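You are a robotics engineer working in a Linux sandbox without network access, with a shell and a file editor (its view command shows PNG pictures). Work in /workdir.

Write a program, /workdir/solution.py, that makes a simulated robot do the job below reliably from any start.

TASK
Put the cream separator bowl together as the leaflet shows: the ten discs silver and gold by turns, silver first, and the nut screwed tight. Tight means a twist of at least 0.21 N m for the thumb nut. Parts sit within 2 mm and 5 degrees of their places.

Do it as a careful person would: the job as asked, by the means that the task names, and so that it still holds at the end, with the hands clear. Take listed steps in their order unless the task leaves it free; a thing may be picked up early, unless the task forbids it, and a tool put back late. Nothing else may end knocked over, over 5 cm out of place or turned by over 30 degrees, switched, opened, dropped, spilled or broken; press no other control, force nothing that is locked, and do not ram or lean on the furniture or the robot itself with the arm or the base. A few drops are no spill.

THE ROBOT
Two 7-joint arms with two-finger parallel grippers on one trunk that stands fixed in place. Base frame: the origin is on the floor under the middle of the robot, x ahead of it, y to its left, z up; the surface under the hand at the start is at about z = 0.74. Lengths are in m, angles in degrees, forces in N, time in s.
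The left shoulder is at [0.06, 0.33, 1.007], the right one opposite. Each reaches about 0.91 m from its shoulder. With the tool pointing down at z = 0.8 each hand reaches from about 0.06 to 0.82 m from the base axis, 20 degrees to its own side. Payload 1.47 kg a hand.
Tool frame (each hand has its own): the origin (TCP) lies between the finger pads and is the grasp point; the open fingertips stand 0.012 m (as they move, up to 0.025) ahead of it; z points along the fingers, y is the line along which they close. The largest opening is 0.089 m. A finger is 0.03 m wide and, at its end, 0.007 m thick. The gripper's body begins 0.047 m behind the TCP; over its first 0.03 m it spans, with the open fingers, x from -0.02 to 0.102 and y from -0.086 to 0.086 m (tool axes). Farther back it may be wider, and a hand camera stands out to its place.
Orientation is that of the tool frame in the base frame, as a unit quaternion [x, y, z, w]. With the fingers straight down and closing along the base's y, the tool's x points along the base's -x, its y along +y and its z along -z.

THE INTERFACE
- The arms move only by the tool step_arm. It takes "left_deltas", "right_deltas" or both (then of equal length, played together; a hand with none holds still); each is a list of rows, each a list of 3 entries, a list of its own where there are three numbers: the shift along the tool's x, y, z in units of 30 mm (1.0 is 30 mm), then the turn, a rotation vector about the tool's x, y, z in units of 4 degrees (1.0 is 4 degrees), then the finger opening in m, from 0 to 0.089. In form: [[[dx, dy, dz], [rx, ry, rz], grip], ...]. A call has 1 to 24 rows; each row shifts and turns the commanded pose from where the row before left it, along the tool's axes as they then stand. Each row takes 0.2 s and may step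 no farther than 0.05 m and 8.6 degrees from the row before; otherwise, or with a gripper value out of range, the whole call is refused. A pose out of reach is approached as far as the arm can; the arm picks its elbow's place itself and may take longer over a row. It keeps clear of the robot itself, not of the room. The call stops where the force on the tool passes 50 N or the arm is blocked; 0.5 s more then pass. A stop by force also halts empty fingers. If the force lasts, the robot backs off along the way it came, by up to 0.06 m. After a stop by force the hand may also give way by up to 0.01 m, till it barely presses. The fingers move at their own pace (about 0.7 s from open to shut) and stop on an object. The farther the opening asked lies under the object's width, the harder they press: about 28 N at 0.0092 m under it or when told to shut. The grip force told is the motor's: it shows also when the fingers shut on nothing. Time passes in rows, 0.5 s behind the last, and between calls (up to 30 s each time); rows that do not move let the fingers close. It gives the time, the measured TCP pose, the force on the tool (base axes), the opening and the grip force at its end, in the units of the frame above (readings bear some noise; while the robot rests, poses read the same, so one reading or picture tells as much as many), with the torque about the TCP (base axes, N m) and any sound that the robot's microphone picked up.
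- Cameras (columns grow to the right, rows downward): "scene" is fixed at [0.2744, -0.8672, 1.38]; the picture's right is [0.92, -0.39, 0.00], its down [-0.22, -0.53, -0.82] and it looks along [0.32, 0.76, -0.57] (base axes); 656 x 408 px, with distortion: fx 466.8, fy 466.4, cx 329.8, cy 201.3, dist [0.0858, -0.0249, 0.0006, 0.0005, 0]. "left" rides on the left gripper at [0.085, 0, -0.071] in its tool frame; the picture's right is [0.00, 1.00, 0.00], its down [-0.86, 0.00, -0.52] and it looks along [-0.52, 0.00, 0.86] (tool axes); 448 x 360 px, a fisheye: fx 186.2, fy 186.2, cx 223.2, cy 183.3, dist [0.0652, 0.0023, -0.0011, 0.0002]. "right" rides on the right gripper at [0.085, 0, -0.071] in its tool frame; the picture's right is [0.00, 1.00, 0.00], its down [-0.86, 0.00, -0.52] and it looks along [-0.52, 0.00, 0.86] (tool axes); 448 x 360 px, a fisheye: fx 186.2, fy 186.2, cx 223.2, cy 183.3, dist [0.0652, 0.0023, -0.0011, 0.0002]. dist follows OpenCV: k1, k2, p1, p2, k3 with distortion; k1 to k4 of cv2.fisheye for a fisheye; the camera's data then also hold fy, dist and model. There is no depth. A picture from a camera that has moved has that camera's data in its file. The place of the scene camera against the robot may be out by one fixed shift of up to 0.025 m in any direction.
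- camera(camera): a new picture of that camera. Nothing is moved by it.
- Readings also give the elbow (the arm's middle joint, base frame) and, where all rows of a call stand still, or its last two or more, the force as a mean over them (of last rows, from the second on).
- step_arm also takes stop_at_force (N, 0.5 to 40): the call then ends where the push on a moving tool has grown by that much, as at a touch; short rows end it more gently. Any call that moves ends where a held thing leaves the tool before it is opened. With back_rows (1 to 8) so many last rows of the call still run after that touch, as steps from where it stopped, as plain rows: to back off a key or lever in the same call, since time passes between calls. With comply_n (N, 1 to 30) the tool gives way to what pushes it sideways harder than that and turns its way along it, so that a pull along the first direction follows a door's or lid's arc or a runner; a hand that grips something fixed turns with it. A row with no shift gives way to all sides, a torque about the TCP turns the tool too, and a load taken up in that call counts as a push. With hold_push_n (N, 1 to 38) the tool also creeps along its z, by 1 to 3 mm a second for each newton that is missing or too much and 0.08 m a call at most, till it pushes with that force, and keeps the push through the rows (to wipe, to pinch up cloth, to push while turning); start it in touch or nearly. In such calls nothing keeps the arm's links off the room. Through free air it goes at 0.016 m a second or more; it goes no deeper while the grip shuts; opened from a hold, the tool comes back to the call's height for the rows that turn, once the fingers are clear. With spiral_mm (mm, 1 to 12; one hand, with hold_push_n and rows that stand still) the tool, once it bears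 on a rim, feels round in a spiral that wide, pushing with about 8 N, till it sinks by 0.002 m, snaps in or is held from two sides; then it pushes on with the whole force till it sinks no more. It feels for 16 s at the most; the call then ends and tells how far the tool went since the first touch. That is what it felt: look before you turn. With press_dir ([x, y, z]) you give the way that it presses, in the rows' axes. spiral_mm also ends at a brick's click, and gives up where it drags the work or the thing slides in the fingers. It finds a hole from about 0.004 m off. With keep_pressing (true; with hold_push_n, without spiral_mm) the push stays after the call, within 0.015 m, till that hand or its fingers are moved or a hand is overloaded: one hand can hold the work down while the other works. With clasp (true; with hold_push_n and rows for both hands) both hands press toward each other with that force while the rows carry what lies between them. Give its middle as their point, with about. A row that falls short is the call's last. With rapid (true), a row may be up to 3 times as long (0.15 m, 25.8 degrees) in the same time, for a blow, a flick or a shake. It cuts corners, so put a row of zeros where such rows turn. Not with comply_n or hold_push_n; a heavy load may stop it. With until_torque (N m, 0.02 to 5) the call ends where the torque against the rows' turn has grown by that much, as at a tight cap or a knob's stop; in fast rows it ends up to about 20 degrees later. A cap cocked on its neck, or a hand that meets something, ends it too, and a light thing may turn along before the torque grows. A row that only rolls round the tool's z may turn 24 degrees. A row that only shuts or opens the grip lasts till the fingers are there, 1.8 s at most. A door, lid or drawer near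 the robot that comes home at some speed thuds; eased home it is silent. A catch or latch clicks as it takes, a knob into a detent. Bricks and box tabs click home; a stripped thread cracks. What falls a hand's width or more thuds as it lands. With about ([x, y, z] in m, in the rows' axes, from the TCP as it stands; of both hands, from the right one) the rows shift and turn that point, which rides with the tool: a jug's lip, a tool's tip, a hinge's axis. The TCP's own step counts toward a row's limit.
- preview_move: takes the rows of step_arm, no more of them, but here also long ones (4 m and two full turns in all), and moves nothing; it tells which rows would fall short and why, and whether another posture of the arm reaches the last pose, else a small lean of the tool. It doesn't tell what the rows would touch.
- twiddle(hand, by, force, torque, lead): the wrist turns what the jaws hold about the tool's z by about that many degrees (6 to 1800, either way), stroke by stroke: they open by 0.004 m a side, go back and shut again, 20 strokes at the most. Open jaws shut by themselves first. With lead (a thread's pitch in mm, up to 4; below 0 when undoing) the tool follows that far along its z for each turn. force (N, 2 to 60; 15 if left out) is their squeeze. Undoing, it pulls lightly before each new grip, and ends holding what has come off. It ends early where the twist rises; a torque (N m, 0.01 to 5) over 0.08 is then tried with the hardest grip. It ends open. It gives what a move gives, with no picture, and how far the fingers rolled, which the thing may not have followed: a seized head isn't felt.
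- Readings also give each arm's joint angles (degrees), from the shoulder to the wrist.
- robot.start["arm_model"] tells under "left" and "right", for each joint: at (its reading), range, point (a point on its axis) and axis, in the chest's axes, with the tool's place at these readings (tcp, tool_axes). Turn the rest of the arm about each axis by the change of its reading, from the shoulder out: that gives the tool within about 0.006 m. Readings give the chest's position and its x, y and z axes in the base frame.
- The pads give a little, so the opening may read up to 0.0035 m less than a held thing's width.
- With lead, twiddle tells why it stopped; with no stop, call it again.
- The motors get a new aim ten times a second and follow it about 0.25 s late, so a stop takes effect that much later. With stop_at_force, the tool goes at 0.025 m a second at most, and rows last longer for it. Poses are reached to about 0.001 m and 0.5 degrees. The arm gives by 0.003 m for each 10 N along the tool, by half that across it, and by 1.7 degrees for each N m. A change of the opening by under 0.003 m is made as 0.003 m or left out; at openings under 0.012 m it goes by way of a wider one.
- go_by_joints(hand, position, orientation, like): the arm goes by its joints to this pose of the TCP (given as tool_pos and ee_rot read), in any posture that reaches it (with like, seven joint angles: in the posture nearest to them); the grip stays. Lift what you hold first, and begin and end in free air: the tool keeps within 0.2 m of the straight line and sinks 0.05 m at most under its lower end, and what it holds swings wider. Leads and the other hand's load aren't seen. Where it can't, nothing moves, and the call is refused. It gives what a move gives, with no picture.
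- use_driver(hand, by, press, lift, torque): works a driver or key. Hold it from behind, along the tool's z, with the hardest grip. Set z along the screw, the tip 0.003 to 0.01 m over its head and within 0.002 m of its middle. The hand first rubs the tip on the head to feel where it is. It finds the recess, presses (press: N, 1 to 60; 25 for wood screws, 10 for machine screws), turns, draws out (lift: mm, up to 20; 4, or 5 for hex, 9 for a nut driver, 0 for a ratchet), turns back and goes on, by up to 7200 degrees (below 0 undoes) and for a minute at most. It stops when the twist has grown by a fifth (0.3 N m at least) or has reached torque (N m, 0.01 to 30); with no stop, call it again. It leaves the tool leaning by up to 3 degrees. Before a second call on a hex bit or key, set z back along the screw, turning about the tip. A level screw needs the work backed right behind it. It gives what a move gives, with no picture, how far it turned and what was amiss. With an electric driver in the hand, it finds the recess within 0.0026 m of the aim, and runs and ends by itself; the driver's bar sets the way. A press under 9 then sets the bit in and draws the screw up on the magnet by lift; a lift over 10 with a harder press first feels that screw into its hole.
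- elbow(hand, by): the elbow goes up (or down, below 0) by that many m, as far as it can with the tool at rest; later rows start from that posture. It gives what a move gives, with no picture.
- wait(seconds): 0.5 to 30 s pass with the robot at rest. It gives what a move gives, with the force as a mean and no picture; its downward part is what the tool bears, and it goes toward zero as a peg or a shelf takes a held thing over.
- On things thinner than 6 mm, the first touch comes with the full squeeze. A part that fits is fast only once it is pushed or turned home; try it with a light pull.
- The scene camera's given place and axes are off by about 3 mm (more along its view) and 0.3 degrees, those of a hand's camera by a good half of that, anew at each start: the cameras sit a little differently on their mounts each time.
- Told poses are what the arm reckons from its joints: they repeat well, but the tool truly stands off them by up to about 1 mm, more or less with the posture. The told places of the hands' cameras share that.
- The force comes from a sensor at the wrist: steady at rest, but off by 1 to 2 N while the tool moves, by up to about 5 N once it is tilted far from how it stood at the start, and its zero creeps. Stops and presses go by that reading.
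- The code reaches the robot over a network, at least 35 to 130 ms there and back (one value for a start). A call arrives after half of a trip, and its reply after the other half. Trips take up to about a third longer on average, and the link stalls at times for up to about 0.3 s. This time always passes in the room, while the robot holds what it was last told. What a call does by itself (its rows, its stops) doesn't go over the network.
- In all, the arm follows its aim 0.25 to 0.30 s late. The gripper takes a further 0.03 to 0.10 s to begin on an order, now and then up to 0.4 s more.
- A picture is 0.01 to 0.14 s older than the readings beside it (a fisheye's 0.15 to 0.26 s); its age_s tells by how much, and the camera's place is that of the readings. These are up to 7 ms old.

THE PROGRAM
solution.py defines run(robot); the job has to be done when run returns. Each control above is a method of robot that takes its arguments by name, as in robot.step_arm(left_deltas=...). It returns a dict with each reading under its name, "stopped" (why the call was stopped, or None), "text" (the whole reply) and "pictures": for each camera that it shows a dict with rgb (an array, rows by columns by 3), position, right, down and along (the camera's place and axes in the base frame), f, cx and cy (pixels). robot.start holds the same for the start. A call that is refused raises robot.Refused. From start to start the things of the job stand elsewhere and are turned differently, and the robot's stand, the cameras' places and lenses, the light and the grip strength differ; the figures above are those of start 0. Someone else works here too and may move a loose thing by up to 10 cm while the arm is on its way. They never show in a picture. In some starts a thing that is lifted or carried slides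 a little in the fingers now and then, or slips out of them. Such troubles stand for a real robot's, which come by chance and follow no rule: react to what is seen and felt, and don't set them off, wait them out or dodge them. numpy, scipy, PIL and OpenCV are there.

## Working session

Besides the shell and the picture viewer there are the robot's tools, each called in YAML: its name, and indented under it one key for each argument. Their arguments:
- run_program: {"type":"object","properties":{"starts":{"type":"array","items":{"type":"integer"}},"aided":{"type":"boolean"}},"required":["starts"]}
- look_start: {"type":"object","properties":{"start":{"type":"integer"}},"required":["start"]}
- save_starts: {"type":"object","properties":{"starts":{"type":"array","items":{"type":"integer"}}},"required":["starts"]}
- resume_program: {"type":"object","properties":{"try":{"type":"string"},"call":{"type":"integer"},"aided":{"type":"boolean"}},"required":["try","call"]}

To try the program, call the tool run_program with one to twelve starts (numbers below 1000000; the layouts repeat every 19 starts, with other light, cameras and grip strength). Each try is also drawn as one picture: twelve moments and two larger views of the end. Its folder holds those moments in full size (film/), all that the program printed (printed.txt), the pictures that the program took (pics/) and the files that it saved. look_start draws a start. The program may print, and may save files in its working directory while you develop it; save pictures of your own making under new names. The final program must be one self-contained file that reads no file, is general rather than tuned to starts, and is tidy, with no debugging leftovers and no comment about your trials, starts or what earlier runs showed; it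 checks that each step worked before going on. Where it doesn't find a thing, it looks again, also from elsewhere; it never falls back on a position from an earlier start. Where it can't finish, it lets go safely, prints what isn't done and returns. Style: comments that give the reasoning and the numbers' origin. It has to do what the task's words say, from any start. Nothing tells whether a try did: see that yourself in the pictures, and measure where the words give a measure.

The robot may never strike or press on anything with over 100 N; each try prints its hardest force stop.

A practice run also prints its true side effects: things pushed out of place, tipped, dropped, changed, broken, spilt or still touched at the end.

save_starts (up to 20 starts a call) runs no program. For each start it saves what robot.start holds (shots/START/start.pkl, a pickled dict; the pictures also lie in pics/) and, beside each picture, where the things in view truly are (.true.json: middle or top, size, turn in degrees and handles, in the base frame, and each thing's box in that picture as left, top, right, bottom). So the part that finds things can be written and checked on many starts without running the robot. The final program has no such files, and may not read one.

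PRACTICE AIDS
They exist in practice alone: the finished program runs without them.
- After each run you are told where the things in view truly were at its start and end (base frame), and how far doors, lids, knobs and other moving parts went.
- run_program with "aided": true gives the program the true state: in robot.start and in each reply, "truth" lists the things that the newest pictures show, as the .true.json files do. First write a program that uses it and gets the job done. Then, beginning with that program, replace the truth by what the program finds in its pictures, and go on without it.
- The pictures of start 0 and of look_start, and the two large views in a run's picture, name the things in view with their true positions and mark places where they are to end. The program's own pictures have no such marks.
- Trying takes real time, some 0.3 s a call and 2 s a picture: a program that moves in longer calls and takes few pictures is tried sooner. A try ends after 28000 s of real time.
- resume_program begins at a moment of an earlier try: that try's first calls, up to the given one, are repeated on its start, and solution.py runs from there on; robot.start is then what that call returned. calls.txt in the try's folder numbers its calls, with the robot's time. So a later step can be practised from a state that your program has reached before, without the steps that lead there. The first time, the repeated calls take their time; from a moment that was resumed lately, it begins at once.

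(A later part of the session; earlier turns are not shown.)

```bash
cd /workdir; cat src/d_table.py
```

```text
class Grip:
    """A way to hold a part; all sizes are given in mm.

    The pads span width at a height above the part's foot and reach past it; where the fingertips
    would meet the table they may stay higher by spare. aside moves the part off the pads' middle.
    leans are the angles that tool and part may make; under takes the part from its open side.
    A makeshift serves only to fetch a part nearer, where no proper grip reaches it.
    """

    def __init__(self, width, height, past, spare, leans, aside=(0, 0), gap=16, under=False, makeshift=False):
        self.width, self.height, self.spare = width * MM, height * MM, spare * MM
        self.pad = np.r_[np.array(aside) * MM, fingertip(self.width) - past * MM]
        self.wide = min(self.width + gap * MM, WIDE_OPEN)
        self.leans, self.under, self.makeshift = leans, under, makeshift

    def axes(self, thing, yaw, lean):
        return thing.axes @ (turn("x", 180) @ attitude(yaw, -lean) if self.under else attitude(yaw, lean))

    def place(self, thing, axes, floor):
        """The TCP's place, and how far the lowest corner of the shut fingers is then over the floor."""
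        at = thing.point(self.height) - axes @ self.pad
        room = at[2] + fingertip(self.width) * axes[2, 2] - np.abs(axes[2, :2]) @ [0.015, self.width / 2 + 0.007] - floor
        lift = np.clip(MM - room, 0, self.spare)
        return at + lift * UP, room + lift


class Kind:
    """A kind of part; heights are given in mm.

    rests: the heights over the table at which it is laid out. tilts: how it can lie on a level top.
    hole: the height over its foot at which the spindle has to find its way in. seat: its foot's
    height over the table when it is in place.
    """

    def __init__(self, name, shape, hue, rests, tilts, grips, hole, seat):
        self.name, self.shape, self.hue, self.tilts, self.grips = name, shape, hue, tilts, grips
        self.rests = [TABLE + z * MM for z in rests]
        self.hole, self.seat = hole * MM, TABLE + seat * MM
        self.any_tilt = np.linspace(0, 90, 6) if shape in (RING, NUT) else np.linspace(0, 180, 10)   # these two have no top
        self.hull = shape.hull()


LEANS = range(-16, 57, 8)
RIM = Grip(60, 1, past=7, spare=5.3, leans=LEANS)
RIM_FROM_UNDER = Grip(60, 1, past=7, spare=4, leans=LEANS, under=True)
# The ring goes oval in a grip across it, so its wall is pinched, with one corner of the leaning
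# fingers: their whole width would straighten it, and wouldn't fit into the bowl.
PINCHES = [Grip(6, 1.5, past=2.3, spare=2.8, leans=(35, 40, 45), aside=(-10.7, y), gap=10) for y in (-36, 36)]


def anyhow(width, height):
    return Grip(width, height, past=7, spare=4, leans=range(-176, 180, 8), makeshift=True)


def by_corners(width):
    """Leaning fingers get at a rim that lies flat on the table only with their corners."""
    return Grip(width, 1.2, past=2.3, spare=2.8, leans=(25, 35, 45), aside=(-10.7, 0), makeshift=True)


RUBBER_RING = Kind("rubber ring", RING, "red", (16, 0), (0,), PINCHES, hole=0, seat=36)
DISC_CARRIER = Kind("disc carrier", CARRIER, "grey", (0,), (0, 110),
                    [Grip(20.6, 44, past=9, spare=5, leans=LEANS), RIM_FROM_UNDER, anyhow(60, 1)], hole=17, seat=38)
SILVER_DISC, GOLD_DISC = (Kind(name, DISC, hue, (23, 0), (0, 180), [RIM, RIM_FROM_UNDER, by_corners(60)], hole=15, seat=41)
                          for name, hue in (("silver disc", "grey"), ("gold disc", "gold")))
# Leaning farther, a finger's corner would come down on the shoulder under the neck of these two.
NECKED_DISC = Kind("necked disc", NECKED, "red", (21, 0), (0, 119, 180),
                   [Grip(26.8, 27, past=7, spare=3, leans=range(-16, 17, 8)),
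                    Grip(64, 1, past=7, spare=4, leans=LEANS, under=True), anyhow(64, 1), by_corners(64)], hole=15, seat=68)
BOWL_HOOD = Kind("bowl hood", HOOD, "grey", (0,), (0, 90, 121, 180),
                 [Grip(36.6, 66, past=5, spare=0, leans=range(-16, 25, 8)),
                  Grip(78, 22, past=8, spare=4, leans=LEANS, under=True), anyhow(78, 26)], hole=68, seat=39)
THUMB_NUT = Kind("thumb nut", NUT, "gold", (0,), (0, 90),
                 [Grip(31.2, 9, past=5.5, spare=3.8, leans=LEANS),
                  Grip(31.2, 5, past=4, spare=0, leans=(0,), under=True), anyhow(31.2, 7)], hole=0, seat=110)
LEAFLET_ORDER = [RUBBER_RING, DISC_CARRIER] + [SILVER_DISC, GOLD_DISC] * 5 + [NECKED_DISC, BOWL_HOOD, THUMB_NUT]
DISC_PITCH = 2.9 * MM
BOWL_RIM = TABLE + 46 * MM
SPINDLE_TIP = TABLE + BASE.height


class Thing:
    """A part, where it was last seen."""

    def __init__(self, kind, place, axes=np.eye(3), likeness=1.0):
        self.kind, self.place, self.axes, self.likeness = kind, place, axes, likeness
        self.yaws = range(0, 360, 15)                             # from where it may be taken
        self.stray = False

    def point(self, height):
        return self.place + self.axes[:, 2] * height

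    def middle(self):
        return self.point(self.kind.shape.height / 2)

    def lowest(self):
        return self.place[2] - self.kind.shape.sag(self.axes)

    def hull(self):
        return self.place + self.kind.hull @ self.axes.T

    def has_its_hue(self, pictures):
        """Against the table, gold reads about 0.7 yellower and red 0.5 to 0.8 redder; steel reads 0.1
        less of both, or up to 0.3 more where it mirrors wood or gold."""
        _, red, yellow = colour(self.kind.shape, pictures, self.place, self.axes)
        return self.kind.hue == ("red" if red > max(0.33, yellow) else "gold" if yellow > 0.42 else "grey")

    def fitted(self, pictures, slack, **options):
        """The same part, pulled onto its edges in the four nearest pictures."""
        near = sorted(pictures, key=lambda picture: np.linalg.norm(picture.eye - self.place))[:4]
        thing = copy.copy(self)
        thing.place, thing.axes, thing.likeness = fit(self.kind.shape, near, self.place, self.axes, slack, **options)
        return thing

    def shows(self, pictures):
        """A part's outline matches by 0.6 to 0.9, wood grain and clutter by about half that."""
        return self.likeness > 0.42 and self.has_its_hue(pictures)


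def lies(tilts, floors):
    """Ways to lie, as (axes, height of the lowest point), with axes about 20 degrees apart."""
    return [(turn("z", bearing) @ turn("y", tilt), floor) for tilt in tilts for floor in floors
            for bearing in np.linspace(0, 360, 1 + int(17.5 * np.sin(np.radians(tilt))), endpoint=False)]


def sightings(kind, pictures, ways, low, high, step, slack):
    """Parts of a kind that lie in one of these ways with their middle between low and high, best first."""
    seeds, shape = [], kind.shape
    for axes, floor in ways:
        half = axes[:2, 2] * shape.height / 2
        seeds += search(shape, pictures, floor + shape.sag(axes), low - half, high - half, step, axes, count=20)
    things, tried = [], np.zeros((0, 3))
    for score, place, axes in sorted(seeds, key=lambda seed: -seed[0])[:400]:
        thing = Thing(kind, place, axes)
        rivals = np.sum(np.linalg.norm(tried - thing.middle(), axis=1) < 0.03)
        if score > 0.22 and rivals < 12 and len(tried) < 60 and thing.has_its_hue(pictures):
            tried = np.vstack([tried, thing.middle()])
            things.append(thing.fitted(pictures, slack))
    return sorted((thing for thing in things if thing.shows(pictures)), key=lambda thing: -thing.likeness)


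def apart(things, gap):
    """Those of the things that aren't within gap of an earlier one."""
    kept = []
    for thing in things:
        if all(np.linalg.norm(other.middle() - thing.middle()) > gap for other in kept):
            kept.append(thing)
    return kept


def slab(pose, xs, ys, z):
    """A grid of points in the frame (x, y, yaw) on the table; z may depend on x."""
    x, y = (grid.ravel() for grid in np.meshgrid(xs, ys))
    return np.c_[x, y, z(x) if callable(z) else np.full(x.size, z)] @ turn("z", pose[2]).T + [pose[0], pose[1], TABLE]


class Table:
    """What is known of the table: the base, the loose parts and what else is in the way."""
    LOW, HIGH = np.array([0.2, -0.68]), np.array([0.95, 0.62])    # the part of it that the hands can reach

    def __init__(self):
        self.base = self.leaflet = None
        self.things, self.built, self.boards = [], [], []
        self.traces = collections.defaultdict(list)               # by kind: where missing parts last were
        self.fittings = self.ring_rest = np.zeros((0, 3))

    def obstacles(self, but=None):
        return np.vstack([self.fittings, self.ring_rest] + [thing.hull() for thing in self.things + self.built if thing is not but])

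    def platforms(self):
        """The base's block and the peg boards, as (pose, half sizes, height)."""
        return [((*self.base[:2], 0), (0.048, 0.068), 0.0225)] + [(board, (0.121, 0.077), 0.012) for board in self.boards]

    def floor(self, place):
        return TABLE + max([0] + [height for pose, half, height in self.platforms()
                                  if np.all(np.abs((place[:2] - pose[:2]) @ turn("z", pose[2])[:2, :2]) < half)])

    def bed(self, thing):
        """Set a part on what it evidently lies on: that height is known better than it is seen."""
        if abs(thing.axes[2, 2]) > np.cos(np.radians(4)):
            thing.axes = np.eye(3) if thing.axes[2, 2] > 0 else turn("x", 180)
        gaps = np.array(thing.kind.rests + [self.floor(thing.middle())]) - thing.lowest()
        if np.abs(gaps).min() < 2 * MM:
            thing.place = thing.place + min(gaps, key=abs) * UP

    def discount(self, pictures):
        for picture in pictures:
            picture.discount(BASE, self.base, np.eye(3))
            for thing in self.things + self.built:
                picture.discount(thing.kind.shape, thing.place, thing.axes)

    def missing(self, kind, wanted):
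        return wanted.count(kind) - sum(thing.kind is kind for thing in self.things)

    def forget(self, thing):
        self.things.remove(thing)
        self.traces[thing.kind].append(thing.place[:2])

    def hunts(self, kind):
        """Where and how to look for a missing part, the likeliest first: within 0.15 m of its traces,
        lying as on a level top; there, leaning anyhow on what is up to 48 mm high; everywhere."""
        level = lies(kind.tilts, {TABLE, TABLE + 0.012, *kind.rests})
        if self.traces[kind]:
            low, high = np.min(self.traces[kind], axis=0) - 0.15, np.max(self.traces[kind], axis=0) + 0.15
            yield level, low, high
            yield lies(kind.any_tilt, TABLE + np.arange(0, 0.05, 0.008)), low, high
        yield level, self.LOW, self.HIGH

    def find_landmarks(self, pictures):
        score, place, _ = search(BASE, pictures, TABLE, (0.3, -0.35), (0.8, 0.35), 0.004)[0]
        leaflet, sureness = Mosaic(pictures).find(LEAFLET, (0.5, -0.45, -40), (1.0, 0.45, 40), (0.008, 0.008, 2))
        dbg("landmarks", score, place, leaflet, sureness)  #D
        if score > 0.27 and sureness > 0.7:                       # true ones give 0.45 and 1, clutter half that
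            self.base, self.leaflet = place, leaflet
        return self.base is not None

    def take_stock(self, pictures, wanted):
        """Find the parts as they are laid out: upright, each on its peg or rest or on the table."""
        self.discount(pictures)
        seen = [thing for kind in dict.fromkeys(wanted) for thing in sightings(
            kind, pictures, lies([0], kind.rests), self.LOW, self.HIGH, 0.005, (5, 5, 0, 0))]
        # One part can pass for another of its colour, though less well: the best match explains a spot.
        for thing in apart(sorted(seen, key=lambda thing: -thing.likeness), 0.04):
            if self.missing(thing.kind, wanted):
                self.things.append(thing)
                dbg("  stock", thing.kind.name, thing.place, thing.likeness)  #D
        for gold in (False, True):
            pegged = [thing.place for thing in self.things if thing.place[2] > TABLE + 0.018 and (thing.kind is GOLD_DISC) == gold]
            self.boards += [np.mean(pegged, axis=0)] if pegged else []

    def check_stock(self, pictures):
        """Forget the parts that are no longer where they were."""
        for thing in list(self.things):
            now = thing.fitted(pictures, (3, 3, 0, 0))
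            if not now.shows(pictures) or np.linalg.norm(now.place - thing.place) > 0.004:
                dbg("!! gone", now.kind.name, now.place, now.place - thing.place, now.likeness)  #D
                self.forget(thing)

    def find_fittings(self, pictures):
        """The leaflet and the boards are loose, so they are sought within 0.11 m of where they were."""
        mosaic, roam = Mosaic(pictures), np.array([0.11, 0.11, 20])
        leaflet, sureness = mosaic.find(LEAFLET, self.leaflet - roam, self.leaflet + roam, (0.008, 0.008, 2))
        if sureness > 0.7:
            self.leaflet = leaflet
        self.boards = [mosaic.find(BOARD, (*(board - roam)[:2], 0), (*(board + roam)[:2], 180), (0.006, 0.006, 3))[0]
                       for board in self.boards]
        dbg("  boards", *self.boards)  #D
        # The sheet rises 0.265 m over 0.136 m, and its prop comes down again 0.193 m behind its foot.
        points = [self.base + BASE.hull(), slab(self.leaflet, np.arange(0, 0.194, 0.005), np.linspace(-0.21, 0.21, 36),
                                                lambda x: np.interp(x, [0, 0.136, 0.193], [0, 0.265, 0]))]
        # The base is fixed to the table, 0.7 m from its left edge, along which the wall runs.
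        points += [slab((*self.base[:2], 0), np.arange(-0.4, 0.4, 0.02), [0.71], z) for z in np.arange(0, 0.5, 0.02)]
        points += [slab(pose, np.linspace(-x, x, int(x / 0.005)), np.linspace(-y, y, int(y / 0.005)), height)
                   for pose, (x, y), height in self.platforms()]
        points += [slab(board, [-0.092, -0.08, -0.006, 0.006, 0.08, 0.092], [-0.048, -0.036, 0.036, 0.048], z)
                   for board in self.boards for z in (0.02, 0.033, 0.046)]                      # the pegs
        # The milk cans behind the work stand up to 0.26 m tall; they are known by their blue bands.
        for height, views in ((0.09, 1), (0.125, 2)):
            plane = slab((0, 0, 0), np.arange(self.base[0] + 0.15, 1.1, 0.008), np.arange(-0.8, 0.8, 0.008), height)
            blue = sum(picture.tones(plane)[:, 2] - picture.table_tone[2] < -0.5 for picture in pictures)
            points += [plane[blue >= views] + (z - height) * UP for z in np.arange(0.02, 0.27, 0.02)]
        self.fittings = np.vstack(points)

    def find_ring_rest(self, ring, pictures):
        """On its two rails, the ring can be pinched only where it stands out beside them."""
        rest, sureness = Mosaic(pictures).find(RAILS, (*(ring.place[:2] - 0.008), 0), (*(ring.place[:2] + 0.008), 180),
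                                               (0.002, 0.002, 3))
        dbg("  rest", rest, sureness)  #D
        if sureness > 0.5:
            ring.yaws = rest[2] + np.array([0, 180])
            self.ring_rest = slab(rest, np.linspace(-0.04, 0.04, 11), np.linspace(-0.015, 0.015, 5), 0.016)
```

```bash
cd /workdir; sed -n 1,300p src/e_job.py
```

```text
class Load:
    """A part in the fingers, with its foot and axes in the tool frame."""

    def __init__(self, thing, grip, arm):
        self.kind, self.grip, self.width = thing.kind, grip, grip.width
        self.place, self.axes = (thing.place - arm.at) @ arm.axes, arm.axes.T @ thing.axes
        self.place[1] += grip.pad[1] - self.point(grip.height)[1]            # the jaws centre it

    def point(self, height):
        return self.place + self.axes[:, 2] * height

    def thing(self, at, axes):
        return Thing(self.kind, at + axes @ self.place, axes @ self.axes)

    def pointed(self, axes, way):
        """The tool axes nearest to these with which the part's top points this way."""
        return swung(axes, axes @ self.axes[:, 2], way)

    def clearance(self, at, axes, obstacles):
        """The distance from a cylinder round the part to the nearest obstacle point."""
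        thing, shape = self.thing(at, axes), self.kind.shape
        x, y, z = ((obstacles - thing.middle()) @ thing.axes).T
        return np.hypot((np.hypot(x, y) - shape.radius).clip(0), (np.abs(z) - shape.height / 2).clip(0)).min()


Plan = collections.namedtuple("Plan", "cost arm axes places opening grip", defaults=[None])


def choose(plans, obstacles, what):
    """The cheapest plan whose places are in reach. It costs more as any of the hand's boxes comes
    within 25 mm of something, and far more within 3 mm."""
    best = None
    for plan in sorted(plans, key=lambda plan: plan.cost):
        if (best is None or plan.cost < best.cost) and all(plan.arm.reaches(at, plan.axes) for at in plan.places):
            room = np.min([clearances(at, plan.axes, plan.opening, obstacles) for at in plan.places], axis=0)
            cost = plan.cost + np.sum((1 - room / 0.025).clip(0) ** 2) + 100 * np.sum((1 - room / 0.003).clip(0))
            if best is None or cost < best.cost:
                best = plan._replace(cost=cost)
    if best is None:
        raise Setback(f"{what} is out of reach")
    dbg("  plan", what, best.arm.side, "yaw", round(best.arm.yaw(best.places[0], best.axes)), "slant", round(angle(best.axes[:, 2], -UP)), "under" if best.grip and best.grip.under else "MAKESHIFT" if best.grip and best.grip.makeshift else "", "cost", round(best.cost, 2))  #D
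    return best


class Job:
    HOVER = 0.075            # before a grasp: the fingertips are clear, and the part is in mid-picture
    SQUEEZE = 0.010          # so far under a part's width the jaws press with their full 28 N
    CRUISE = 0.96            # TCP height at which the hood passes over the spindle; higher up, the reach shrinks
    TRIES = 8                # for each part

    def __init__(self, robot):
        self.robot = robot
        self.arms = [Arm(robot, "left"), Arm(robot, "right")]
        self.table = Table()
        self.todo = list(LEAFLET_ORDER)
        self.misses = []                                          # grasps that failed: (place, tool axes)

    # Getting about

    def other(self, arm):
        return self.arms[arm is self.arms[0]]

    def travel(self, arm, at, axes, opening=None):
        """Up, across and down again, by the lowest way that keeps 12 mm from everything. Where
        turning on the straight way would overstretch the arm, it turns nearer to the robot."""
        obstacles, ways = self.table.obstacles(), []
        arm.grip = arm.grip if opening is None else opening
        nearer = np.array([0.45, (arm.aim[1] + at[1]) / 2])
        detour = [(nearer, attitude(arm.yaw(arm.aim, arm.aim_axes))), (nearer, attitude(arm.yaw(at, axes)))]
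        for z in np.arange(min(max(arm.aim[2], at[2]), self.CRUISE), arm.home[2] + MM, 0.02):
            for corners in ([], detour):
                way = ([(np.maximum(arm.aim, [-1, -1, z]), arm.aim_axes)] + [(np.r_[xy, z], to) for xy, to in corners]
                       + [(np.maximum(at, [-1, -1, z]), axes)])
                poses = [pose for start, end in zip(way, way[1:]) for pose in arm.path(start, end, np.linspace(0, 1, 25))]
                room = min(min(clearances(*pose, arm.grip + self.SQUEEZE, obstacles).min(),
                               arm.load.clearance(*pose, obstacles) if arm.load else 1) for pose in poses)
                fair = all(arm.reaches(*pose, spare=0.2) for pose in poses)
                ways.append((fair, min(room, 0.012), -0.03 * len(corners) - z, way))
                if ways[-1][:2] == (True, 0.012):
                    break
            if ways[-1][:2] == (True, 0.012) and not corners:
                break
        fair, room, _, way = max(ways, key=lambda way: way[:3])
        if room < 0.012 or not fair or len(way) > 2: dbg("   tight way", fair, room, len(way))  #D
        for to, to_axes in way + [(at, axes)]:
            if np.linalg.norm(to - arm.aim) > MM or not np.allclose(to_axes, arm.aim_axes, atol=0.002):
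                arm.move(to, to_axes, pace=0.03 if arm.load else 0.045)

    def park(self, arm):
        try:
            self.travel(arm, arm.home, attitude(arm.usual_yaw))
        except Setback:
            if arm.at[2] < SPINDLE_TIP + 0.06:                    # going by the joints, the tool may sink 0.05 m
                raise
        if arm.wound() or np.linalg.norm(arm.at - arm.home) > 0.01:
            arm.go_home()

    def make_way(self, arm):
        """Get ready for a step that this arm makes alone."""
        self.park(self.other(arm))
        if arm.wound():
            self.park(arm)

    # Looking

    def survey(self, shift=0.0):
        """Pictures of the whole table from above the leaflet's top, five by each hand."""
        pictures = []
        for arm in self.arms:
            arm.grip, own = WIDE_OPEN, []
            for x, y in ((0.42, 0.41), (0.64, 0.41), (0.62, 0.2), (0.48, 0.0), (0.42, 0.2)):
                arm.move([x - shift, MIDLINE + (y - shift) * arm.sign, arm.home[2]])
                own.append(arm.look())
            self.park(arm)
            # Most of what lies in the table's plane is bare table.
            plane = slab((0, 0, 0), np.arange(0.32, 0.7, 0.01), np.arange(-0.6, 0.6, 0.01), 0.0)
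            arm.table_tone[:] = np.nanmedian(np.vstack([picture.tones(plane) for picture in own]), axis=0)
            pictures += own
        return pictures

    def gauge(self, arm):
        """Turn the hand round the spindle: what circles in the pictures is the spindle's offset,
        what stays is the camera's own error."""
        place = self.table.base
        for _ in range(3):
            yaws = arm.bearing(place) + np.array([315, 225, 135, 45])[::arm.sign]
            arm.move(np.r_[place[:2], 1.0], attitude(yaws[0]))
            pictures = []
            for yaw in yaws:
                arm.move(np.r_[place[:2], SPINDLE_TIP + 0.04], attitude(yaw))
                pictures.append(arm.look())
            arm.move(np.r_[place[:2], 1.0])
            # The rim's two edges are under 3 px apart, so the fine fit has to start within 1 px.
            seen = [search(BASE, [picture], TABLE, place - 0.012, place + 0.012, MM)[0][1] for picture in pictures]
            place = np.mean(seen, axis=0)
            arm.mount[:3] += np.mean([(place - at) @ picture.axes for at, picture in zip(seen, pictures)], axis=0)
            place, _, likeness = fit(BASE, pictures, place, mount=arm.mount, reaches=(2, 1.5, 1.5, 1.5, 1.5))
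            dbg("gauge", arm.side, place, likeness, arm.mount[:3] * 1000, np.degrees(arm.mount[3:]))  #D
            if likeness > 0.45:
                arm.spindle = place[:2]
                self.park(arm)
                return
        raise Setback("the spindle can't be made out")

    def prepare(self):
        for arm in self.arms:
            arm.go_home()
        pictures = self.survey()
        if not self.table.find_landmarks(pictures):
            pictures += self.survey(shift=0.07)
            if not self.table.find_landmarks(pictures):
                raise Setback("the base or the leaflet isn't found")
        for arm in self.arms:
            self.gauge(arm)
        for picture in pictures:
            picture.remount()
        self.table.base[:2] = np.mean([arm.spindle for arm in self.arms], axis=0)
        self.table.take_stock(pictures, self.todo)
        self.table.find_fittings(pictures)
        self.seek(pictures)

    def view(self, place):
        """Four close pictures of a place, from round about. Gives the arm that took them too."""
        plans = []
        for arm, yaw, lean, away in itertools.product(self.arms, range(0, 360, 30), (0, 15, 30), (0.12, 0.16, 0.2)):
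            axes = attitude(yaw, lean)
            # The camera stands 0.085 m beside the TCP, so these put it all round the place.
            places = [place + axes @ [x, y, -away] for x, y in ((0.02, 0), (-0.045, 0.065), (-0.11, 0), (-0.045, -0.065))]
            places += [np.maximum(at, [-1, -1, self.CRUISE]) for at in places]
            plans.append(Plan(np.linalg.norm(place - arm.at) + 0.02 * lean + 10 * away + abs(yaw - arm.yaw(arm.at, arm.axes)) / 900,
                              arm, axes, places, WIDE_OPEN))
        plan = choose(plans, self.table.obstacles(), "a close view")
        self.make_way(plan.arm)
        pictures = []
        for at in plan.places[:4]:
            self.travel(plan.arm, at, plan.axes, WIDE_OPEN)
            pictures.append(plan.arm.look())
        return plan.arm, pictures

    def examine(self, guess):
        """How a part really lies, if there is one of its kind at about this place."""
        kind, middle = guess.kind, guess.middle()
        _, pictures = self.view(middle)
        self.table.discount(pictures)
        floors = guess.lowest() + np.array([-10, -5, 0, 5, 10]) * MM
        seen = sightings(kind, pictures, lies(kind.any_tilt, floors[floors > TABLE - 3 * MM]),
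                         middle[:2] - 0.021, middle[:2] + 0.021, 0.003, (4, 4, 4, 8))
        for thing in seen[:1]: dbg("  examine", kind.name, thing.middle(), "tilt", round(angle(thing.axes[:, 2], UP)), "low", thing.lowest(), thing.likeness, truly(kind.name, thing))  #D
        if seen and seen[0].likeness > 0.5:
            self.table.bed(seen[0])
            seen[0].stray = True
            return seen[0]
        return None

    def seek(self, pictures):
        """Look for the parts that are missing, and have a close look at what could be one."""
        table = self.table
        for kind in dict.fromkeys(self.todo):
            for hunt in table.hunts(kind):
                if table.missing(kind, self.todo):
                    table.discount(pictures)
                    guesses = apart(sightings(kind, pictures, *hunt, 0.005, (5, 5, 4, 8)), 0.03)
                    for guess in guesses: dbg("  guess", kind.name, guess.middle(), round(angle(guess.axes[:, 2], UP)), guess.likeness)  #D
                    for guess in guesses[:table.missing(kind, self.todo) + 2]:
                        thing = table.missing(kind, self.todo) and self.examine(guess)
                        if thing:
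                            table.things.append(thing)

    def spot(self, thing, arm):
        """Measure a part afresh, just before it is taken."""
        pictures = [arm.look()]
        seen = copy.copy(thing)
        _, seen.place, _ = search(thing.kind.shape, pictures, thing.place[2], thing.place - 0.012, thing.place + 0.012,
                                  0.0015, thing.axes)[0]
        seen = seen.fitted(pictures, (3, 3, 0, 0))
        dbg("  spot", thing.kind.name, seen.place, "moved", np.round((seen.place - thing.place) * 1000, 1), seen.likeness, colour(thing.kind.shape, pictures, seen.place, seen.axes).round(2), truly(thing.kind.name, seen))  #D
        if not seen.shows(pictures) or np.linalg.norm(seen.place - thing.place) > 0.008:
            raise Setback(f"the {thing.kind.name} isn't where it was")
        return seen

    def measure_load(self, arm):
        """See how the part lies in the fingers now, and tell whether it has slid. It can slide
        along the pads and swivel between them."""
        pictures, load = [arm.look()], arm.load
        was, height = load.thing(arm.at, arm.axes), load.grip.height
        slides = MM * np.array([(x, 0, z) for x in np.arange(-9, 10, 1.5) for z in np.arange(-6, 10, 1.5)]) @ arm.axes.T
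        seeds = []
        for swivel in range(-45, 46, 5):
            axes = Rotation.from_rotvec(arm.axes[:, 1] * swivel, degrees=True).as_matrix() @ was.axes
            places = was.point(height) - axes[:, 2] * height + slides
            scores = match(load.kind.shape, pictures, places, axes)
            seeds.append(Thing(load.kind, places[scores.argmax()], axes, scores.max()))
        seen, slid = (thing.fitted(pictures, (3, 3, 2, 3)) for thing in (was, max(seeds, key=lambda seed: seed.likeness)))
        if slid.likeness > seen.likeness + 0.05:
            seen = slid
        far = np.linalg.norm(seen.point(height) - was.point(height)) > 0.0025 or angle(seen.axes[:, 2], was.axes[:, 2]) > 4
        dbg("  held", np.round((seen.point(height) - was.point(height)) @ arm.axes * 1000, 1), "tilt", np.round(np.degrees(seen.axes[:, 2] - was.axes[:, 2]) @ arm.axes, 1), seen.likeness, arm.opening, "SLID" if far else "", truly(was.kind.name, was, arm.axes))  #D
        if seen.likeness < 0.4:
            raise Setback(f"the {load.kind.name} can't be made out in the fingers")
        if not far:                                               # within the errors of either measure: meet halfway
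            seen.place = (seen.place + was.place) / 2
            seen.axes = swung(was.axes, was.axes[:, 2], unit(seen.axes[:, 2] + was.axes[:, 2]))
        arm.load = Load(seen, load.grip, arm)
        return far

    # Picking up

    def plan_grasp(self, thing):
        """The arm and the grip that leave most room, leaning only as far as need be."""
        plans, floor = [], self.table.floor(thing.middle())
        for grip in thing.kind.grips:
            for lean, yaw in itertools.product(grip.leans, thing.yaws):
                axes = grip.axes(thing, yaw, lean)
                at, room = grip.place(thing, axes, floor)
                slant = angle(axes[:, 2], -UP)
                # The fingers may press 1.5 mm into the floor, which the arm yields to at 5 N.
                if slant < SLANT and room > -1.5 * MM:
                    cost = 8 if grip.makeshift else grip.under + 0.03 * abs(lean - min(grip.leans, key=abs))
                    cost += 0.01 * slant
                    cost += sum(np.linalg.norm(place - thing.place) < 0.01 and abs(tried[:, 1] @ axes[:, 1]) > 0.9
                                for place, tried in self.misses)
                    places = [at, at - 0.035 * axes[:, 2], at - self.HOVER * axes[:, 2], at + 0.04 * UP, np.r_[at[:2], self.CRUISE]]
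                    for arm in self.arms:
                        far_side = (at[1] - self.table.base[1]) * arm.sign < 0
                        plans.append(Plan(cost + 0.5 * far_side + 0.002 * abs(arm.yaw(at, axes) - arm.usual_yaw % 360),
                                          arm, axes, places, grip.wide, grip))
        return choose(plans, self.table.obstacles(but=thing), f"the {thing.kind.name}")

    def pick(self, thing):
        """Take a part, and give the arm that holds it."""
        kind, floor = thing.kind, self.table.floor(thing.middle())
        if kind is RUBBER_RING and abs(thing.place[2] - kind.rests[0]) < 2 * MM:
            self.table.find_ring_rest(thing, self.view(thing.middle())[1])
        _, arm, axes, places, _, grip = self.plan_grasp(thing)
        self.make_way(arm)
        self.travel(arm, places[2], axes, max(grip.wide, 0.06))  # narrower, the fingers hide the part
        self.table.forget(thing)                                  # whatever happens now, it won't stay there
        thing = self.spot(thing, arm)
        at, _ = grip.place(thing, axes, floor)
        arm.grip = grip.wide
        arm.move(at - 0.03 * axes[:, 2])
        arm.settle(at - 0.03 * axes[:, 2])
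        self.misses.append((thing.place, axes))
        if arm.feel(at) and np.linalg.norm(arm.at - at) > 2 * MM:
            raise Setback(f"the fingers met something beside the {kind.name}")
        # Look once more with the part between the fingers: it may have been moved meanwhile.
        thing = self.spot(thing, arm)
        arm.settle(grip.place(thing, axes, floor)[0])
        self.clasp(arm, kind, grip)
        arm.load = Load(thing, grip, arm)
        arm.shift(0.03 * UP, pace=0.01)
        dbg("  lifted", arm.opening, arm.force)  #D
        self.misses.pop()
        return arm

    def clasp(self, arm, kind, grip):
        arm.jaws(grip.width - self.SQUEEZE)
        dbg("  grip", arm.opening, arm.force)  #D
        # The pads give, so that the opening may read up to 3.5 mm under the width.
        if abs(arm.opening - grip.width) > 0.004:
```

```bash
cd /workdir; sed -n 301,600p src/e_job.py; cat dev/hook.py; cat dev/chaos.py
```

```text
            raise Setback(f"the jaws didn't shut on the {kind.name}")

    def hand_over(self, giver):
        """A part that lay upside down or on its side is held by its open side. Both hands come
        level and face each other, fingers crosswise, and the other takes it by its top."""
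        taker, kind = self.other(giver), giver.load.kind
        grip, meeting, across = kind.grips[0], np.array([0.46, 0.0, 1.0]), np.array([0.0, taker.sign, 0.0])
        self.travel(giver, meeting - 0.15 * across, attitude(90 * giver.sign))
        for _ in range(3):
            axes = giver.load.pointed(attitude(90 * giver.sign, 90), across)
            giver.move(meeting - axes @ giver.load.place, axes, pace=0.03)
            if not self.measure_load(giver):
                break
        thing = giver.load.thing(giver.at, giver.axes)
        axes = swung(attitude(90 * taker.sign, 90) @ turn("z", -90 * taker.sign), across, thing.axes[:, 2])
        taker.grip = max(grip.wide, 0.06)
        taker.move(meeting + 0.25 * across, attitude(180))
        taker.move(grip.place(thing, axes, TABLE)[0] - 0.05 * axes[:, 2], axes)
        giver.pause()
        seen = thing.fitted([taker.look()], (2, 2, 2, 3), reaches=(5, 3, 2, 1.5, 1.5))
        dbg("  offered", np.round((seen.place - thing.place) * 1000, 1), seen.likeness, truly(kind.name, seen))  #D
        thing = seen if seen.likeness > 0.42 else thing
        taker.jaws(grip.wide)
        at = grip.place(thing, axes, TABLE)[0]
        if taker.feel(at):
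            raise Setback(f"the {kind.name} couldn't be handed over")
        taker.settle(at)
        self.clasp(taker, kind, grip)
        wide, giver.load, taker.load = giver.load.grip.wide, None, Load(thing, grip, taker)
        giver.jaws(wide)
        giver.shift(-0.04 * across, pace=0.01)
        giver.move(meeting - 0.25 * across, attitude(90 * giver.sign))
        self.park(giver)
        return taker

    # Putting in place

    def seat(self, kind):
        discs = sum(thing.kind.shape is DISC for thing in self.table.built)
        return kind.seat + (DISC_PITCH * discs if kind.shape is DISC else 0)

    @staticmethod
    def foot(arm):
        return arm.load.thing(arm.at, arm.axes).place[2]

    def lower(self, arm, foot, **options):
        """Lower the load till its foot is at this height, and tell whether it bore on something first."""
        return arm.feel(arm.aim + (foot - self.foot(arm)) * UP, **options)

    def centre(self, arm, height):
        """Bring the load's axis, at this height over its foot, onto the spindle's."""
        point = arm.load.point(height)
        arm.settle(np.r_[arm.spindle, (arm.at + arm.axes @ point)[2]], point)

    def hover(self, arm):
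        """Bring the load upright over the spindle, turned so that the hand will have most room."""
        kind = arm.load.kind
        feet = np.array([max(self.seat(kind), BOWL_RIM + 0.003), SPINDLE_TIP - 0.02, SPINDLE_TIP + 0.02])
        for _ in range(4):
            level, plans = arm.load.pointed(arm.aim_axes, UP), []
            for change in range(-180, 180, 10):
                axes = turn("z", change) @ level
                places = [np.r_[arm.spindle, foot] - axes @ arm.load.place for foot in feet]
                plans.append(Plan(0.003 * abs(arm.yaw(places[0], axes) - arm.yaw(arm.aim, arm.aim_axes)),
                                  arm, axes, places, arm.load.grip.wide))
            # The stack is the same from all sides, so only what stands round it counts.
            obstacles = self.table.obstacles()
            plan = choose(plans, obstacles[np.linalg.norm(obstacles[:, :2] - arm.spindle, axis=1) > 0.047], "the spindle")
            self.travel(arm, plan.places[-1], plan.axes)
            if not self.measure_load(arm):
                return

    def lay_ring(self, arm):
        """The fingers don't fit into the groove; the ring is let go as they meet the bowl's rim."""
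        if self.lower(arm, BOWL_RIM + 0.014):
            return False
        self.measure_load(arm)
        self.centre(arm, 0)
        self.lower(arm, RUBBER_RING.seat + 0.003, pace=0.002)
        arm.shift(MM * UP)
        return self.foot(arm) < BOWL_RIM + 0.009

    def drop_disc(self, arm):
        """The palm would meet the spindle's tip, or the pads the disc below, before a disc is home;
        by then its hole is on the carrier's tube, which guides it the last few mm."""
        stack = np.vstack([self.table.base + BASE.hull()] + [thing.hull() for thing in self.table.built])
        release = self.seat(arm.load.kind)
        while clearances(arm.at + (release - self.foot(arm)) * UP, arm.axes, arm.opening, stack).min() < 2 * MM:
            release += MM
        self.lower(arm, SPINDLE_TIP - 0.012)
        self.centre(arm, arm.load.kind.hole)
        self.lower(arm, release)
        return self.foot(arm) < release + 0.003

    def slide_on(self, arm):
        """A hole with about 1 mm of play goes over the tip; then the part is lowered till it bears."""
        kind = arm.load.kind
        entry = SPINDLE_TIP - kind.hole
        seat = entry - 0.005 if kind is THUMB_NUT else kind.seat  # the nut's thread begins 5 mm down
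        if self.lower(arm, entry + 0.003):
            return False
        self.centre(arm, kind.hole)
        if self.lower(arm, entry - 0.004, pace=0.0015) or self.foot(arm) > entry - 0.003:
            dbg("  SPIRAL", round((self.foot(arm) - entry) * 1000, 1))  #D
            arm.feel_in()
        # In the long bore a side load of a few newtons is no sign of the seat.
        if self.foot(arm) < entry - 0.002 and (self.foot(arm) < seat + 0.004 or not self.lower(arm, seat + 0.004, force=10)):
            self.lower(arm, seat - 0.004, force=4 if kind is THUMB_NUT else 8, pace=0.001)
        return self.foot(arm) < seat + 0.003

    def thread(self, arm):
        """Carry the load to the spindle, lower it and let it go."""
        kind = arm.load.kind
        lower = self.lay_ring if kind is RUBBER_RING else self.drop_disc if kind.shape is DISC else self.slide_on
        for _ in range(3):
            self.hover(arm)
            down = lower(arm)
            dbg("  down", down, "foot-seat", round((self.foot(arm) - self.seat(kind)) * 1000, 1), arm.force, arm.opening, truly(kind.name, arm.load.thing(arm.at, arm.axes), arm.axes))  #D
            if down:
                wide, arm.load = arm.load.grip.wide, None
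                arm.jaws(wide)
                return
        raise Setback(f"the {kind.name} won't go down the spindle")

    def on_spindle(self, kind, arm, pictures):
        """The part, if the pictures show it in its place; the nut may be anywhere on its thread."""
        seat, thread = self.seat(kind), 0.012 * (kind is THUMB_NUT)
        thing = max((Thing(kind, np.r_[arm.spindle, z]).fitted(pictures, (1, 1, 3, 2))
                     for z in np.arange(seat, seat + thread + MM, 0.004)), key=lambda thing: thing.likeness)
        off = thing.place - np.r_[arm.spindle, seat]
        # One disc too many or too few makes 3 mm. The taller parts have been felt to bear.
        slack = 1.5 * MM if kind.shape in (DISC, RING) else 3 * MM
        fine = (thing.shows(pictures) and np.hypot(off[0], off[1]) < 2.5 * MM and -slack < off[2] < slack + thread
                and angle(thing.axes[:, 2], UP) < 4.5)
        dbg("  seated", kind.name, fine, np.round(off * 1000, 1), np.round(np.degrees(thing.axes[:2, 2]), 1), thing.likeness, colour(kind.shape, pictures, thing.place).round(2), truly(kind.name, Thing(kind, np.r_[arm.spindle, seat])))  #D
        return thing if fine else None

    def in_place(self, kind):
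        """The same from all round."""
        return self.on_spindle(kind, *self.view(np.r_[self.table.base[:2], self.seat(kind) + kind.shape.height / 2]))

    def screw(self):
        """Run the nut down with upright fingers, looking between the wrist's runs where it is.
        Tells whether it is tight; if not, it has to be taken off and turned over."""
        arm = min(self.arms, key=lambda arm: np.linalg.norm(arm.at[:2] - arm.spindle))
        grip, axes = THUMB_NUT.grips[0], attitude(arm.bearing(arm.spindle) + 180)
        self.make_way(arm)
        self.travel(arm, np.r_[arm.spindle, SPINDLE_TIP + 0.05], axes, grip.wide)
        bearing = False
        for _ in range(10):
            nut = self.on_spindle(THUMB_NUT, arm, [arm.look()])
            if nut is None:
                raise Setback("the thumb nut isn't seen on the spindle")
            if bearing and nut.place[2] < THUMB_NUT.seat + 2.5 * MM:
                return True
            if bearing:                                           # tight too high up: it has gone on askew
                arm.twiddle(by=-360, force=40, lead=-2)
                arm.jaws(grip.wide)
            at, _ = grip.place(Thing(THUMB_NUT, np.r_[arm.spindle, nut.place[2]]), arm.axes, TABLE)
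            arm.feel(at)
            arm.settle(at)
            # The thread's pitch is 2 mm. Half as much again as the 0.21 N m asked covers the reading's error.
            arm.twiddle(by=1440, force=20, torque=0.32, lead=2)
            bearing = "torque asked" in (arm.stopped or "")
            # Its two faces look alike, but the wrong way up it slips over the thread and only spins.
            if not bearing and nut.place[2] < THUMB_NUT.seat + 1.5 * MM:
                arm.shift(0.03 * UP, pace=0.01)
                self.table.things.append(Thing(THUMB_NUT, nut.point(NUT.height), turn("x", 180)))
                return False
        raise Setback("the thumb nut won't come tight")

    # Setbacks

    def set_down(self, arm):
        """Put what the fingers still hold on a bare spot in easy reach: upright if the hand can
        lean so far, else as it lay."""
        obstacles, load, plans = self.table.obstacles(), arm.load, []
        tilt = next(axes for axes in (load.pointed(arm.aim_axes, UP), arm.aim_axes, DOWN) if angle(axes[:, 2], -UP) < SLANT)
        for spot in slab((*self.table.base[:2], 0), np.arange(-0.2, 0.05, 0.03), arm.sign * np.arange(-0.1, 0.5, 0.03), 0.0):
            room = np.linalg.norm(obstacles[:, :2] - spot[:2], axis=1).min()
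            for change in range(0, 360, 30):
                axes = turn("z", change) @ tilt
                held = load.thing(np.zeros(3), axes)
                at = spot - [*held.middle()[:2], held.lowest()]
                plans.append(Plan(100 * max(0, 0.1 - room) + spot[0] + 0.002 * abs(arm.yaw(at, axes) - arm.usual_yaw % 360),
                                  arm, axes, [at + 0.03 * UP, at, np.r_[at[:2], self.CRUISE]], WIDE_OPEN))
        plan = choose(plans, obstacles, "a bare spot")
        self.travel(arm, plan.places[0], plan.axes)
        arm.feel(plan.places[1] - 0.01 * UP, pace=0.002)

    def empty_hands(self):
        """Let go safely and draw back; a hand that was only about to take something goes first."""
        for arm in sorted(self.arms, key=lambda arm: arm.load is not None):
            if arm.load and arm.opening > arm.grip + 0.003:
                arm.load.width = float(arm.opening)
                self.set_down(arm)
            if arm.load:
                self.table.traces[arm.load.kind].append(arm.at[:2])
            arm.load = None
            if np.linalg.norm(arm.at - arm.home) > 0.01:
                arm.jaws(arm.opening + 0.02 if arm.grip < arm.opening + 0.002 else arm.grip)
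                with contextlib.suppress(Setback):
                    arm.shift(-0.04 * arm.aim_axes[:, 2], pace=0.01)
                self.park(arm)

    def recover(self, kind, shift):
        """After a setback: tell whether the part is in its place after all; if not, find it."""
        self.empty_hands()
        if self.table.missing(kind, self.todo) and self.in_place(kind):
            return True
        self.empty_hands()
        pictures = self.survey(shift)
        self.table.check_stock(pictures)
        self.table.find_fittings(pictures)
        self.seek(pictures)
        return False

    # The whole job

    def fetch(self, kind):
        """A part that has strayed may lie on others, so it goes first; else the nearest."""
        things = [thing for thing in self.table.things if thing.kind is kind]
        if not things:
            raise Setback(f"no {kind.name} is to be seen")
        arm = self.pick(min(things, key=lambda thing: np.linalg.norm(thing.place - self.table.base) - thing.stray))
        if arm.load.grip.makeshift:
            raise Setback(f"the {kind.name} has to be put down and taken another way")
        if arm.load.grip.under:
            arm = self.hand_over(arm)
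        self.thread(arm)
        seen = kind is not RUBBER_RING and self.on_spindle(kind, arm, [arm.look()])
        arm.move(np.r_[arm.aim[:2], max(arm.aim[2], SPINDLE_TIP + 0.05)], pace=0.02)
        if not seen and not self.in_place(kind):
            raise Setback(f"the {kind.name} doesn't sit in its place")

    def put_on(self, kind):
        upset = False
        for attempt in range(self.TRIES):
            try:
                if not (upset and self.recover(kind, shift=0.03 * (attempt % 3))):
                    self.fetch(kind)
                if kind is not THUMB_NUT or self.screw():
                    self.table.built.append(Thing(kind, np.r_[self.table.base[:2], self.seat(kind)]))
                    self.table.traces[kind].clear()
                    return
                upset = False
            except (Setback, self.robot.Refused) as setback:
                print(f"Setback: {setback}.")
                dbg("!! Setback", setback)  #D
                upset = True
        raise Setback(f"the {kind.name} couldn't be put on")

    def work(self):
        self.prepare()
        while self.todo:
            stage(self, self.todo[0].name)  #D
            self.put_on(self.todo[0])
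            self.todo.pop(0)


def run(robot):
    job = Job(robot)
    try:
        job.work()
        print("The bowl is together and the nut is tight.")
    except (Setback, robot.Refused) as reason:
        print(f"Not done: {reason}. Still to go on: {', '.join(kind.name for kind in job.todo)}.")
    with contextlib.suppress(Setback, robot.Refused):
        job.empty_hands()


# ---------------------------------------------------------------- development only
import pickle as _pk, sys as _sys, traceback as _tb, time as _time
_LOG = []
_F = open("log.txt", "w")
_T = [0.0]
_J = open("joints.txt", "w")
_N = [0]
_TRUTH = {}
_STAGE = [""]
def dbg(*a):
    print(f"[{_N[0]:4d} {_T[0]:6.1f}]", *[np.round(x, 4) if isinstance(x, (np.ndarray, float)) else x for x in a], file=_F, flush=True)
def stage(job, name):
    _STAGE[0] = name
    dbg("PART", name)
_STD = ("t:", "chest", "stopped", "stops so far", "hardest press") + tuple(f"{h}_{k}" for h in ("left", "right") for k in ("tool_pos", "ee_rot", "ft_force", "ft_torque", "width", "gripper_force", "joint angles", "elbow", "mean force")) + ("left joints allow", "right joints allow")
_look = Arm.look
class _Spy:
    def __init__(s, r): s.r = r
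    def __getattr__(s, k):
        f = getattr(s.r, k)
        if k in ("start", "Refused"): return f
        def g(**kw):
            _N[0] += 1
            reply = f(**kw)
            if reply.get("truth") is not None: _TRUTH["now"] = reply["truth"]
            if k in ("camera", "preview_move"): return reply
            _T[0] = reply["t"]
            side = kw.get("hand") or ("left" if "left_deltas" in kw else "right")
            print(_N[0], k[:4], side, *np.round(reply[side + "_joint angles"]).astype(int), *reply[side + "_elbow"], *reply[side + "_tool_pos"], round(reply["t"], 1), _STAGE[0].replace(" ", "_") or "-", file=_J, flush=True)
            ex = [l for l in reply["text"].split("\n") if not l.startswith(_STD) and l != reply["stopped"]]
            if ex or reply["stopped"]:
                dbg("   <", side, (reply["stopped"] or "").replace("the commanded pose now lies on the row's line, as far along as the tool got", "").replace("the force on the tool changed by as much as was asked", "TOUCH"), [e[:300] for e in ex], reply[side + "_tool_pos"], reply[side + "_ft_force"], reply[side + "_width"])
            return reply
        return g
def _l(self):
    p = _look(self)
    _LOG.append(dict(tag=_sys._getframe(1).f_code.co_name, cam=self.side, tool=p.tool, opening=float(self.opening), mount=self.mount.copy(),
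                     told=p.told_eye, truth=_TRUTH.get("now"), t=_T[0], n=_N[0], tone=self.table_tone.copy(), stage=_STAGE[0]))
    return p
Arm.look = _l
def truly(name, thing, axes=np.eye(3)):
    T = [t for t in _TRUTH.get("now") or [] if t["name"] == name]
    if not T: return None
    t = min(T, key=lambda t: np.linalg.norm(np.array(t["centre"]) - thing.middle()))
    return f"TRUE d={np.round((np.array(t['centre']) - thing.middle()) @ axes * 1000, 1)} tilt={t['tilt']}"
_run = run
def run(robot):
    t0 = _time.process_time()
    try:
        _run(_Spy(robot))
    except Exception:
        dbg(_tb.format_exc()); print("CRASH", _tb.format_exc()[-300:])
    dbg("cpu", _time.process_time() - t0)
    _pk.dump(_LOG, open("log.pkl", "wb"))
# forced drops inside the real job
import sys as _s2
_play = Arm.play
_C = {}
def _chaos_init(robot):
    seed = int(abs(robot.start["right_tool_pos"][0]) * 1e5 + abs(robot.start["left_tool_pos"][1]) * 1e7 + robot.start["pictures"]["scene"]["f"] * 1e3) % 99991
    rng = np.random.default_rng(seed)
    _C.update(rng=rng, left={k: n for k, n in DROPS.items() if rng.random() < SHARE})
def _cplay(self, poses, **options):
    if not _C: _chaos_init(self.robot)
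    rng, f = _C["rng"], _s2._getframe(1)
    names = [f.f_code.co_name, f.f_back.f_code.co_name, f.f_back.f_back.f_code.co_name]
    if self.load and names == ["move", "travel", "hover"] and _C["left"].get(self.load.kind.name, 0) and rng.random() < 0.6:
        kind = self.load.kind; _C["left"][kind.name] -= 1
        _play(self, poses[:rng.integers(1, len(poses) + 1)])
        tilt = 0
        if self.load.thing(self.at, self.axes).lowest() > 0.83:
            tilt = rng.uniform(0, TILT); b = rng.uniform(0, 360); mid = self.load.point(kind.shape.height / 2)
            ax = Rotation.from_rotvec(turn("z", b)[:, 0] * tilt, degrees=True).as_matrix() @ self.aim_axes
            at = self.aim + self.aim_axes @ mid - ax @ mid
            if self.reaches(at, ax) and angle(ax[:, 2], -UP) < 60: self.move(at, ax)
            else: tilt = 0
        dbg("!! DROP", kind.name, self.load.thing(self.at, self.axes).place, "tilt", round(tilt))
        load, grip, self.load = self.load, self.grip, None
        self.jaws(0.089); self.pause(3); self.jaws(grip); self.load = load
        raise Setback(f"the {kind.name} left the fingers")
    _play(self, poses, **options)
Arm.play = _cplay
_check = Table.check_stock
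def _ccheck(self, pictures):
    for t in _TRUTH.get("now") or []:
        if t["name"] == _STAGE[0] and (t["tilt"] > 2 or min(abs(t["centre"][2] - z) for z in (0.771, 0.777)) > 0.0015) and np.linalg.norm(np.array(t["centre"][:2]) - self.base[:2]) > 0.004:
            dbg("!! TRUTH", t["name"], t["centre"], "tilt", t["tilt"])
    _check(self, pictures)
Table.check_stock = _ccheck
if ABSENT:
    _put = Job.put_on
    def _cput(self, kind):
        if len(self.table.built) in (0, 1, 2, 3, 12, 13, 14):
            dbg("ABSENT"); self.in_place(kind)
        _put(self, kind)
    Job.put_on = _cput
```

```bash
cd /workdir; cat dev/x.py | head -90; cat dev/sub.py; ls runs | tail -8; grep -h "down False" -B6 runs/029*/*/log.txt 2>/dev/null | cut -c1-220 | head -40
```

```text
def tru(name, near):
    T = [t for t in _TRUTH["now"] if t["name"] == name]
    return min(T, key=lambda t: np.linalg.norm(np.array(t["centre"][:2]) - near[:2])) if T else None
def run(robot):
    job = Job(robot); job.prepare(); T = job.table
    arm = job.pick(min((t for t in T.things if t.kind is SILVER_DISC), key=lambda t: t.place[0]))
    job.set_down(arm); place = arm.load.thing(arm.at, arm.axes).place; arm.load = None; arm.jaws(0.08); arm.shift(0.08 * UP)
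    yaw0 = 270
    for lean, aside, wide, press, sq in [(0, 0, 0.066, 0, 0.01), (0, 0, 0.066, 1, 0.01), (0, 0, 0.066, 2.5, 0.01), (0, 0, 0.066, -1, 0.01), (0, 0, 0.066, 0, 0.004), (0, 0, 0.064, 1, 0.003),
                                         (10, -10, 0.066, 0, 0.01), (25, -11.5, 0.066, 0, 0.01), (35, -12, 0.066, 0, 0.01), (35, -13, 0.066, 1, 0.01), (45, -13, 0.066, 0, 0.01)]:
        axes = attitude(yaw0, lean); arm.grip = 0.08
        arm.move(np.r_[place[:2], 0.85], axes); p = arm.look(); t = tru("silver disc", place)
        th = Thing(SILVER_DISC, np.r_[t["centre"][:2], TABLE]).fitted([p], (3, 3, 0, 0)); place = th.place
        pad = np.array([aside * MM, 0, fingertip(0.06) - 1.5 * MM])
        at = place + MM * UP - axes @ pad
        arm.grip = wide; arm.move(at + 0.02 * UP); arm.settle(at + 0.02 * UP); arm.feel(at + 0.005 * UP); arm.settle(at + 0.005 * UP)
        touched = arm.feel(at - 0.006 * UP, pace=0.001); arm.pause(2); z, f = arm.at[2], arm.force[2]
        arm.play([(arm.aim - press * MM * UP, arm.aim_axes)]); arm.pause(2); f2 = arm.force[2]
        arm.jaws(0.06 - sq); w, f3, z3 = arm.opening, arm.force[2], arm.at[2]
        arm.aim_here(); arm.play([(arm.aim + k * 0.006 * UP, arm.aim_axes) for k in range(1, 8)]); arm.aim_here(); arm.look(); t2 = tru("silver disc", place)
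        dbg("!! disc", lean, aside, press, sq, "touch z", z, f, "pressed", f2, "shut", w, f3, z3, "lifted", arm.opening, t2 and (t2["centre"][2], t2["tilt"]))
        arm.feel(at + 0.001 * UP, pace=0.003); arm.jaws(0.08); arm.aim_here(); arm.shift(0.06 * UP)
    job.park(arm)
    ring = [t for t in T.things if t.kind is RUBBER_RING][0]
    T.find_ring_rest(ring, job.view(ring.middle())[1]); job.view = lambda p: (None, None); T.find_ring_rest = lambda *a: None
    for k in range(16):
        past, ax = [(2.3, -10.7), (3.3, -9.5)][k % 2]
        RUBBER_RING.grips = [Grip(6, 1.5, past=past, spare=2.8, leans=(35, 40, 45), aside=(ax, y), gap=7) for y in (-36, 36)]
        try:
            arm = job.pick(ring); at = arm.aim - 0.03 * UP
            arm.shift(0.08 * UP); job.measure_load(arm)
            dbg("!! ring", past, arm.opening, truly("rubber ring", arm.load.thing(arm.at, arm.axes), arm.axes))
            now = arm.load.thing(arm.at, arm.axes).place
            arm.shift(np.r_[(ring.place - now)[:2], -0.09]); job.lower(arm, ring.place[2] + 0.5 * MM, pace=0.002); arm.load = None; arm.jaws(0.013); arm.shift(-0.03 * arm.aim_axes[:, 2])
        except Setback as e:
            dbg("!! ring", past, e); job.misses.clear()
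            for a in job.arms: a.load = None
            arm.jaws(0.013); arm.shift(0.03 * UP)
        T.things.append(ring)
def sub(f,*pairs):
    p='/workdir/src/'+f; s=open(p).read()
    for a,b in zip(pairs[::2],pairs[1::2]):
        assert s.count(a)==1,(s.count(a),a)
        s=s.replace(a,b)
    open(p,'w').write(s)
028_start41
029_start51
029_start52
029_start53
029_start54
030_start51
031_start51
032_start51
```

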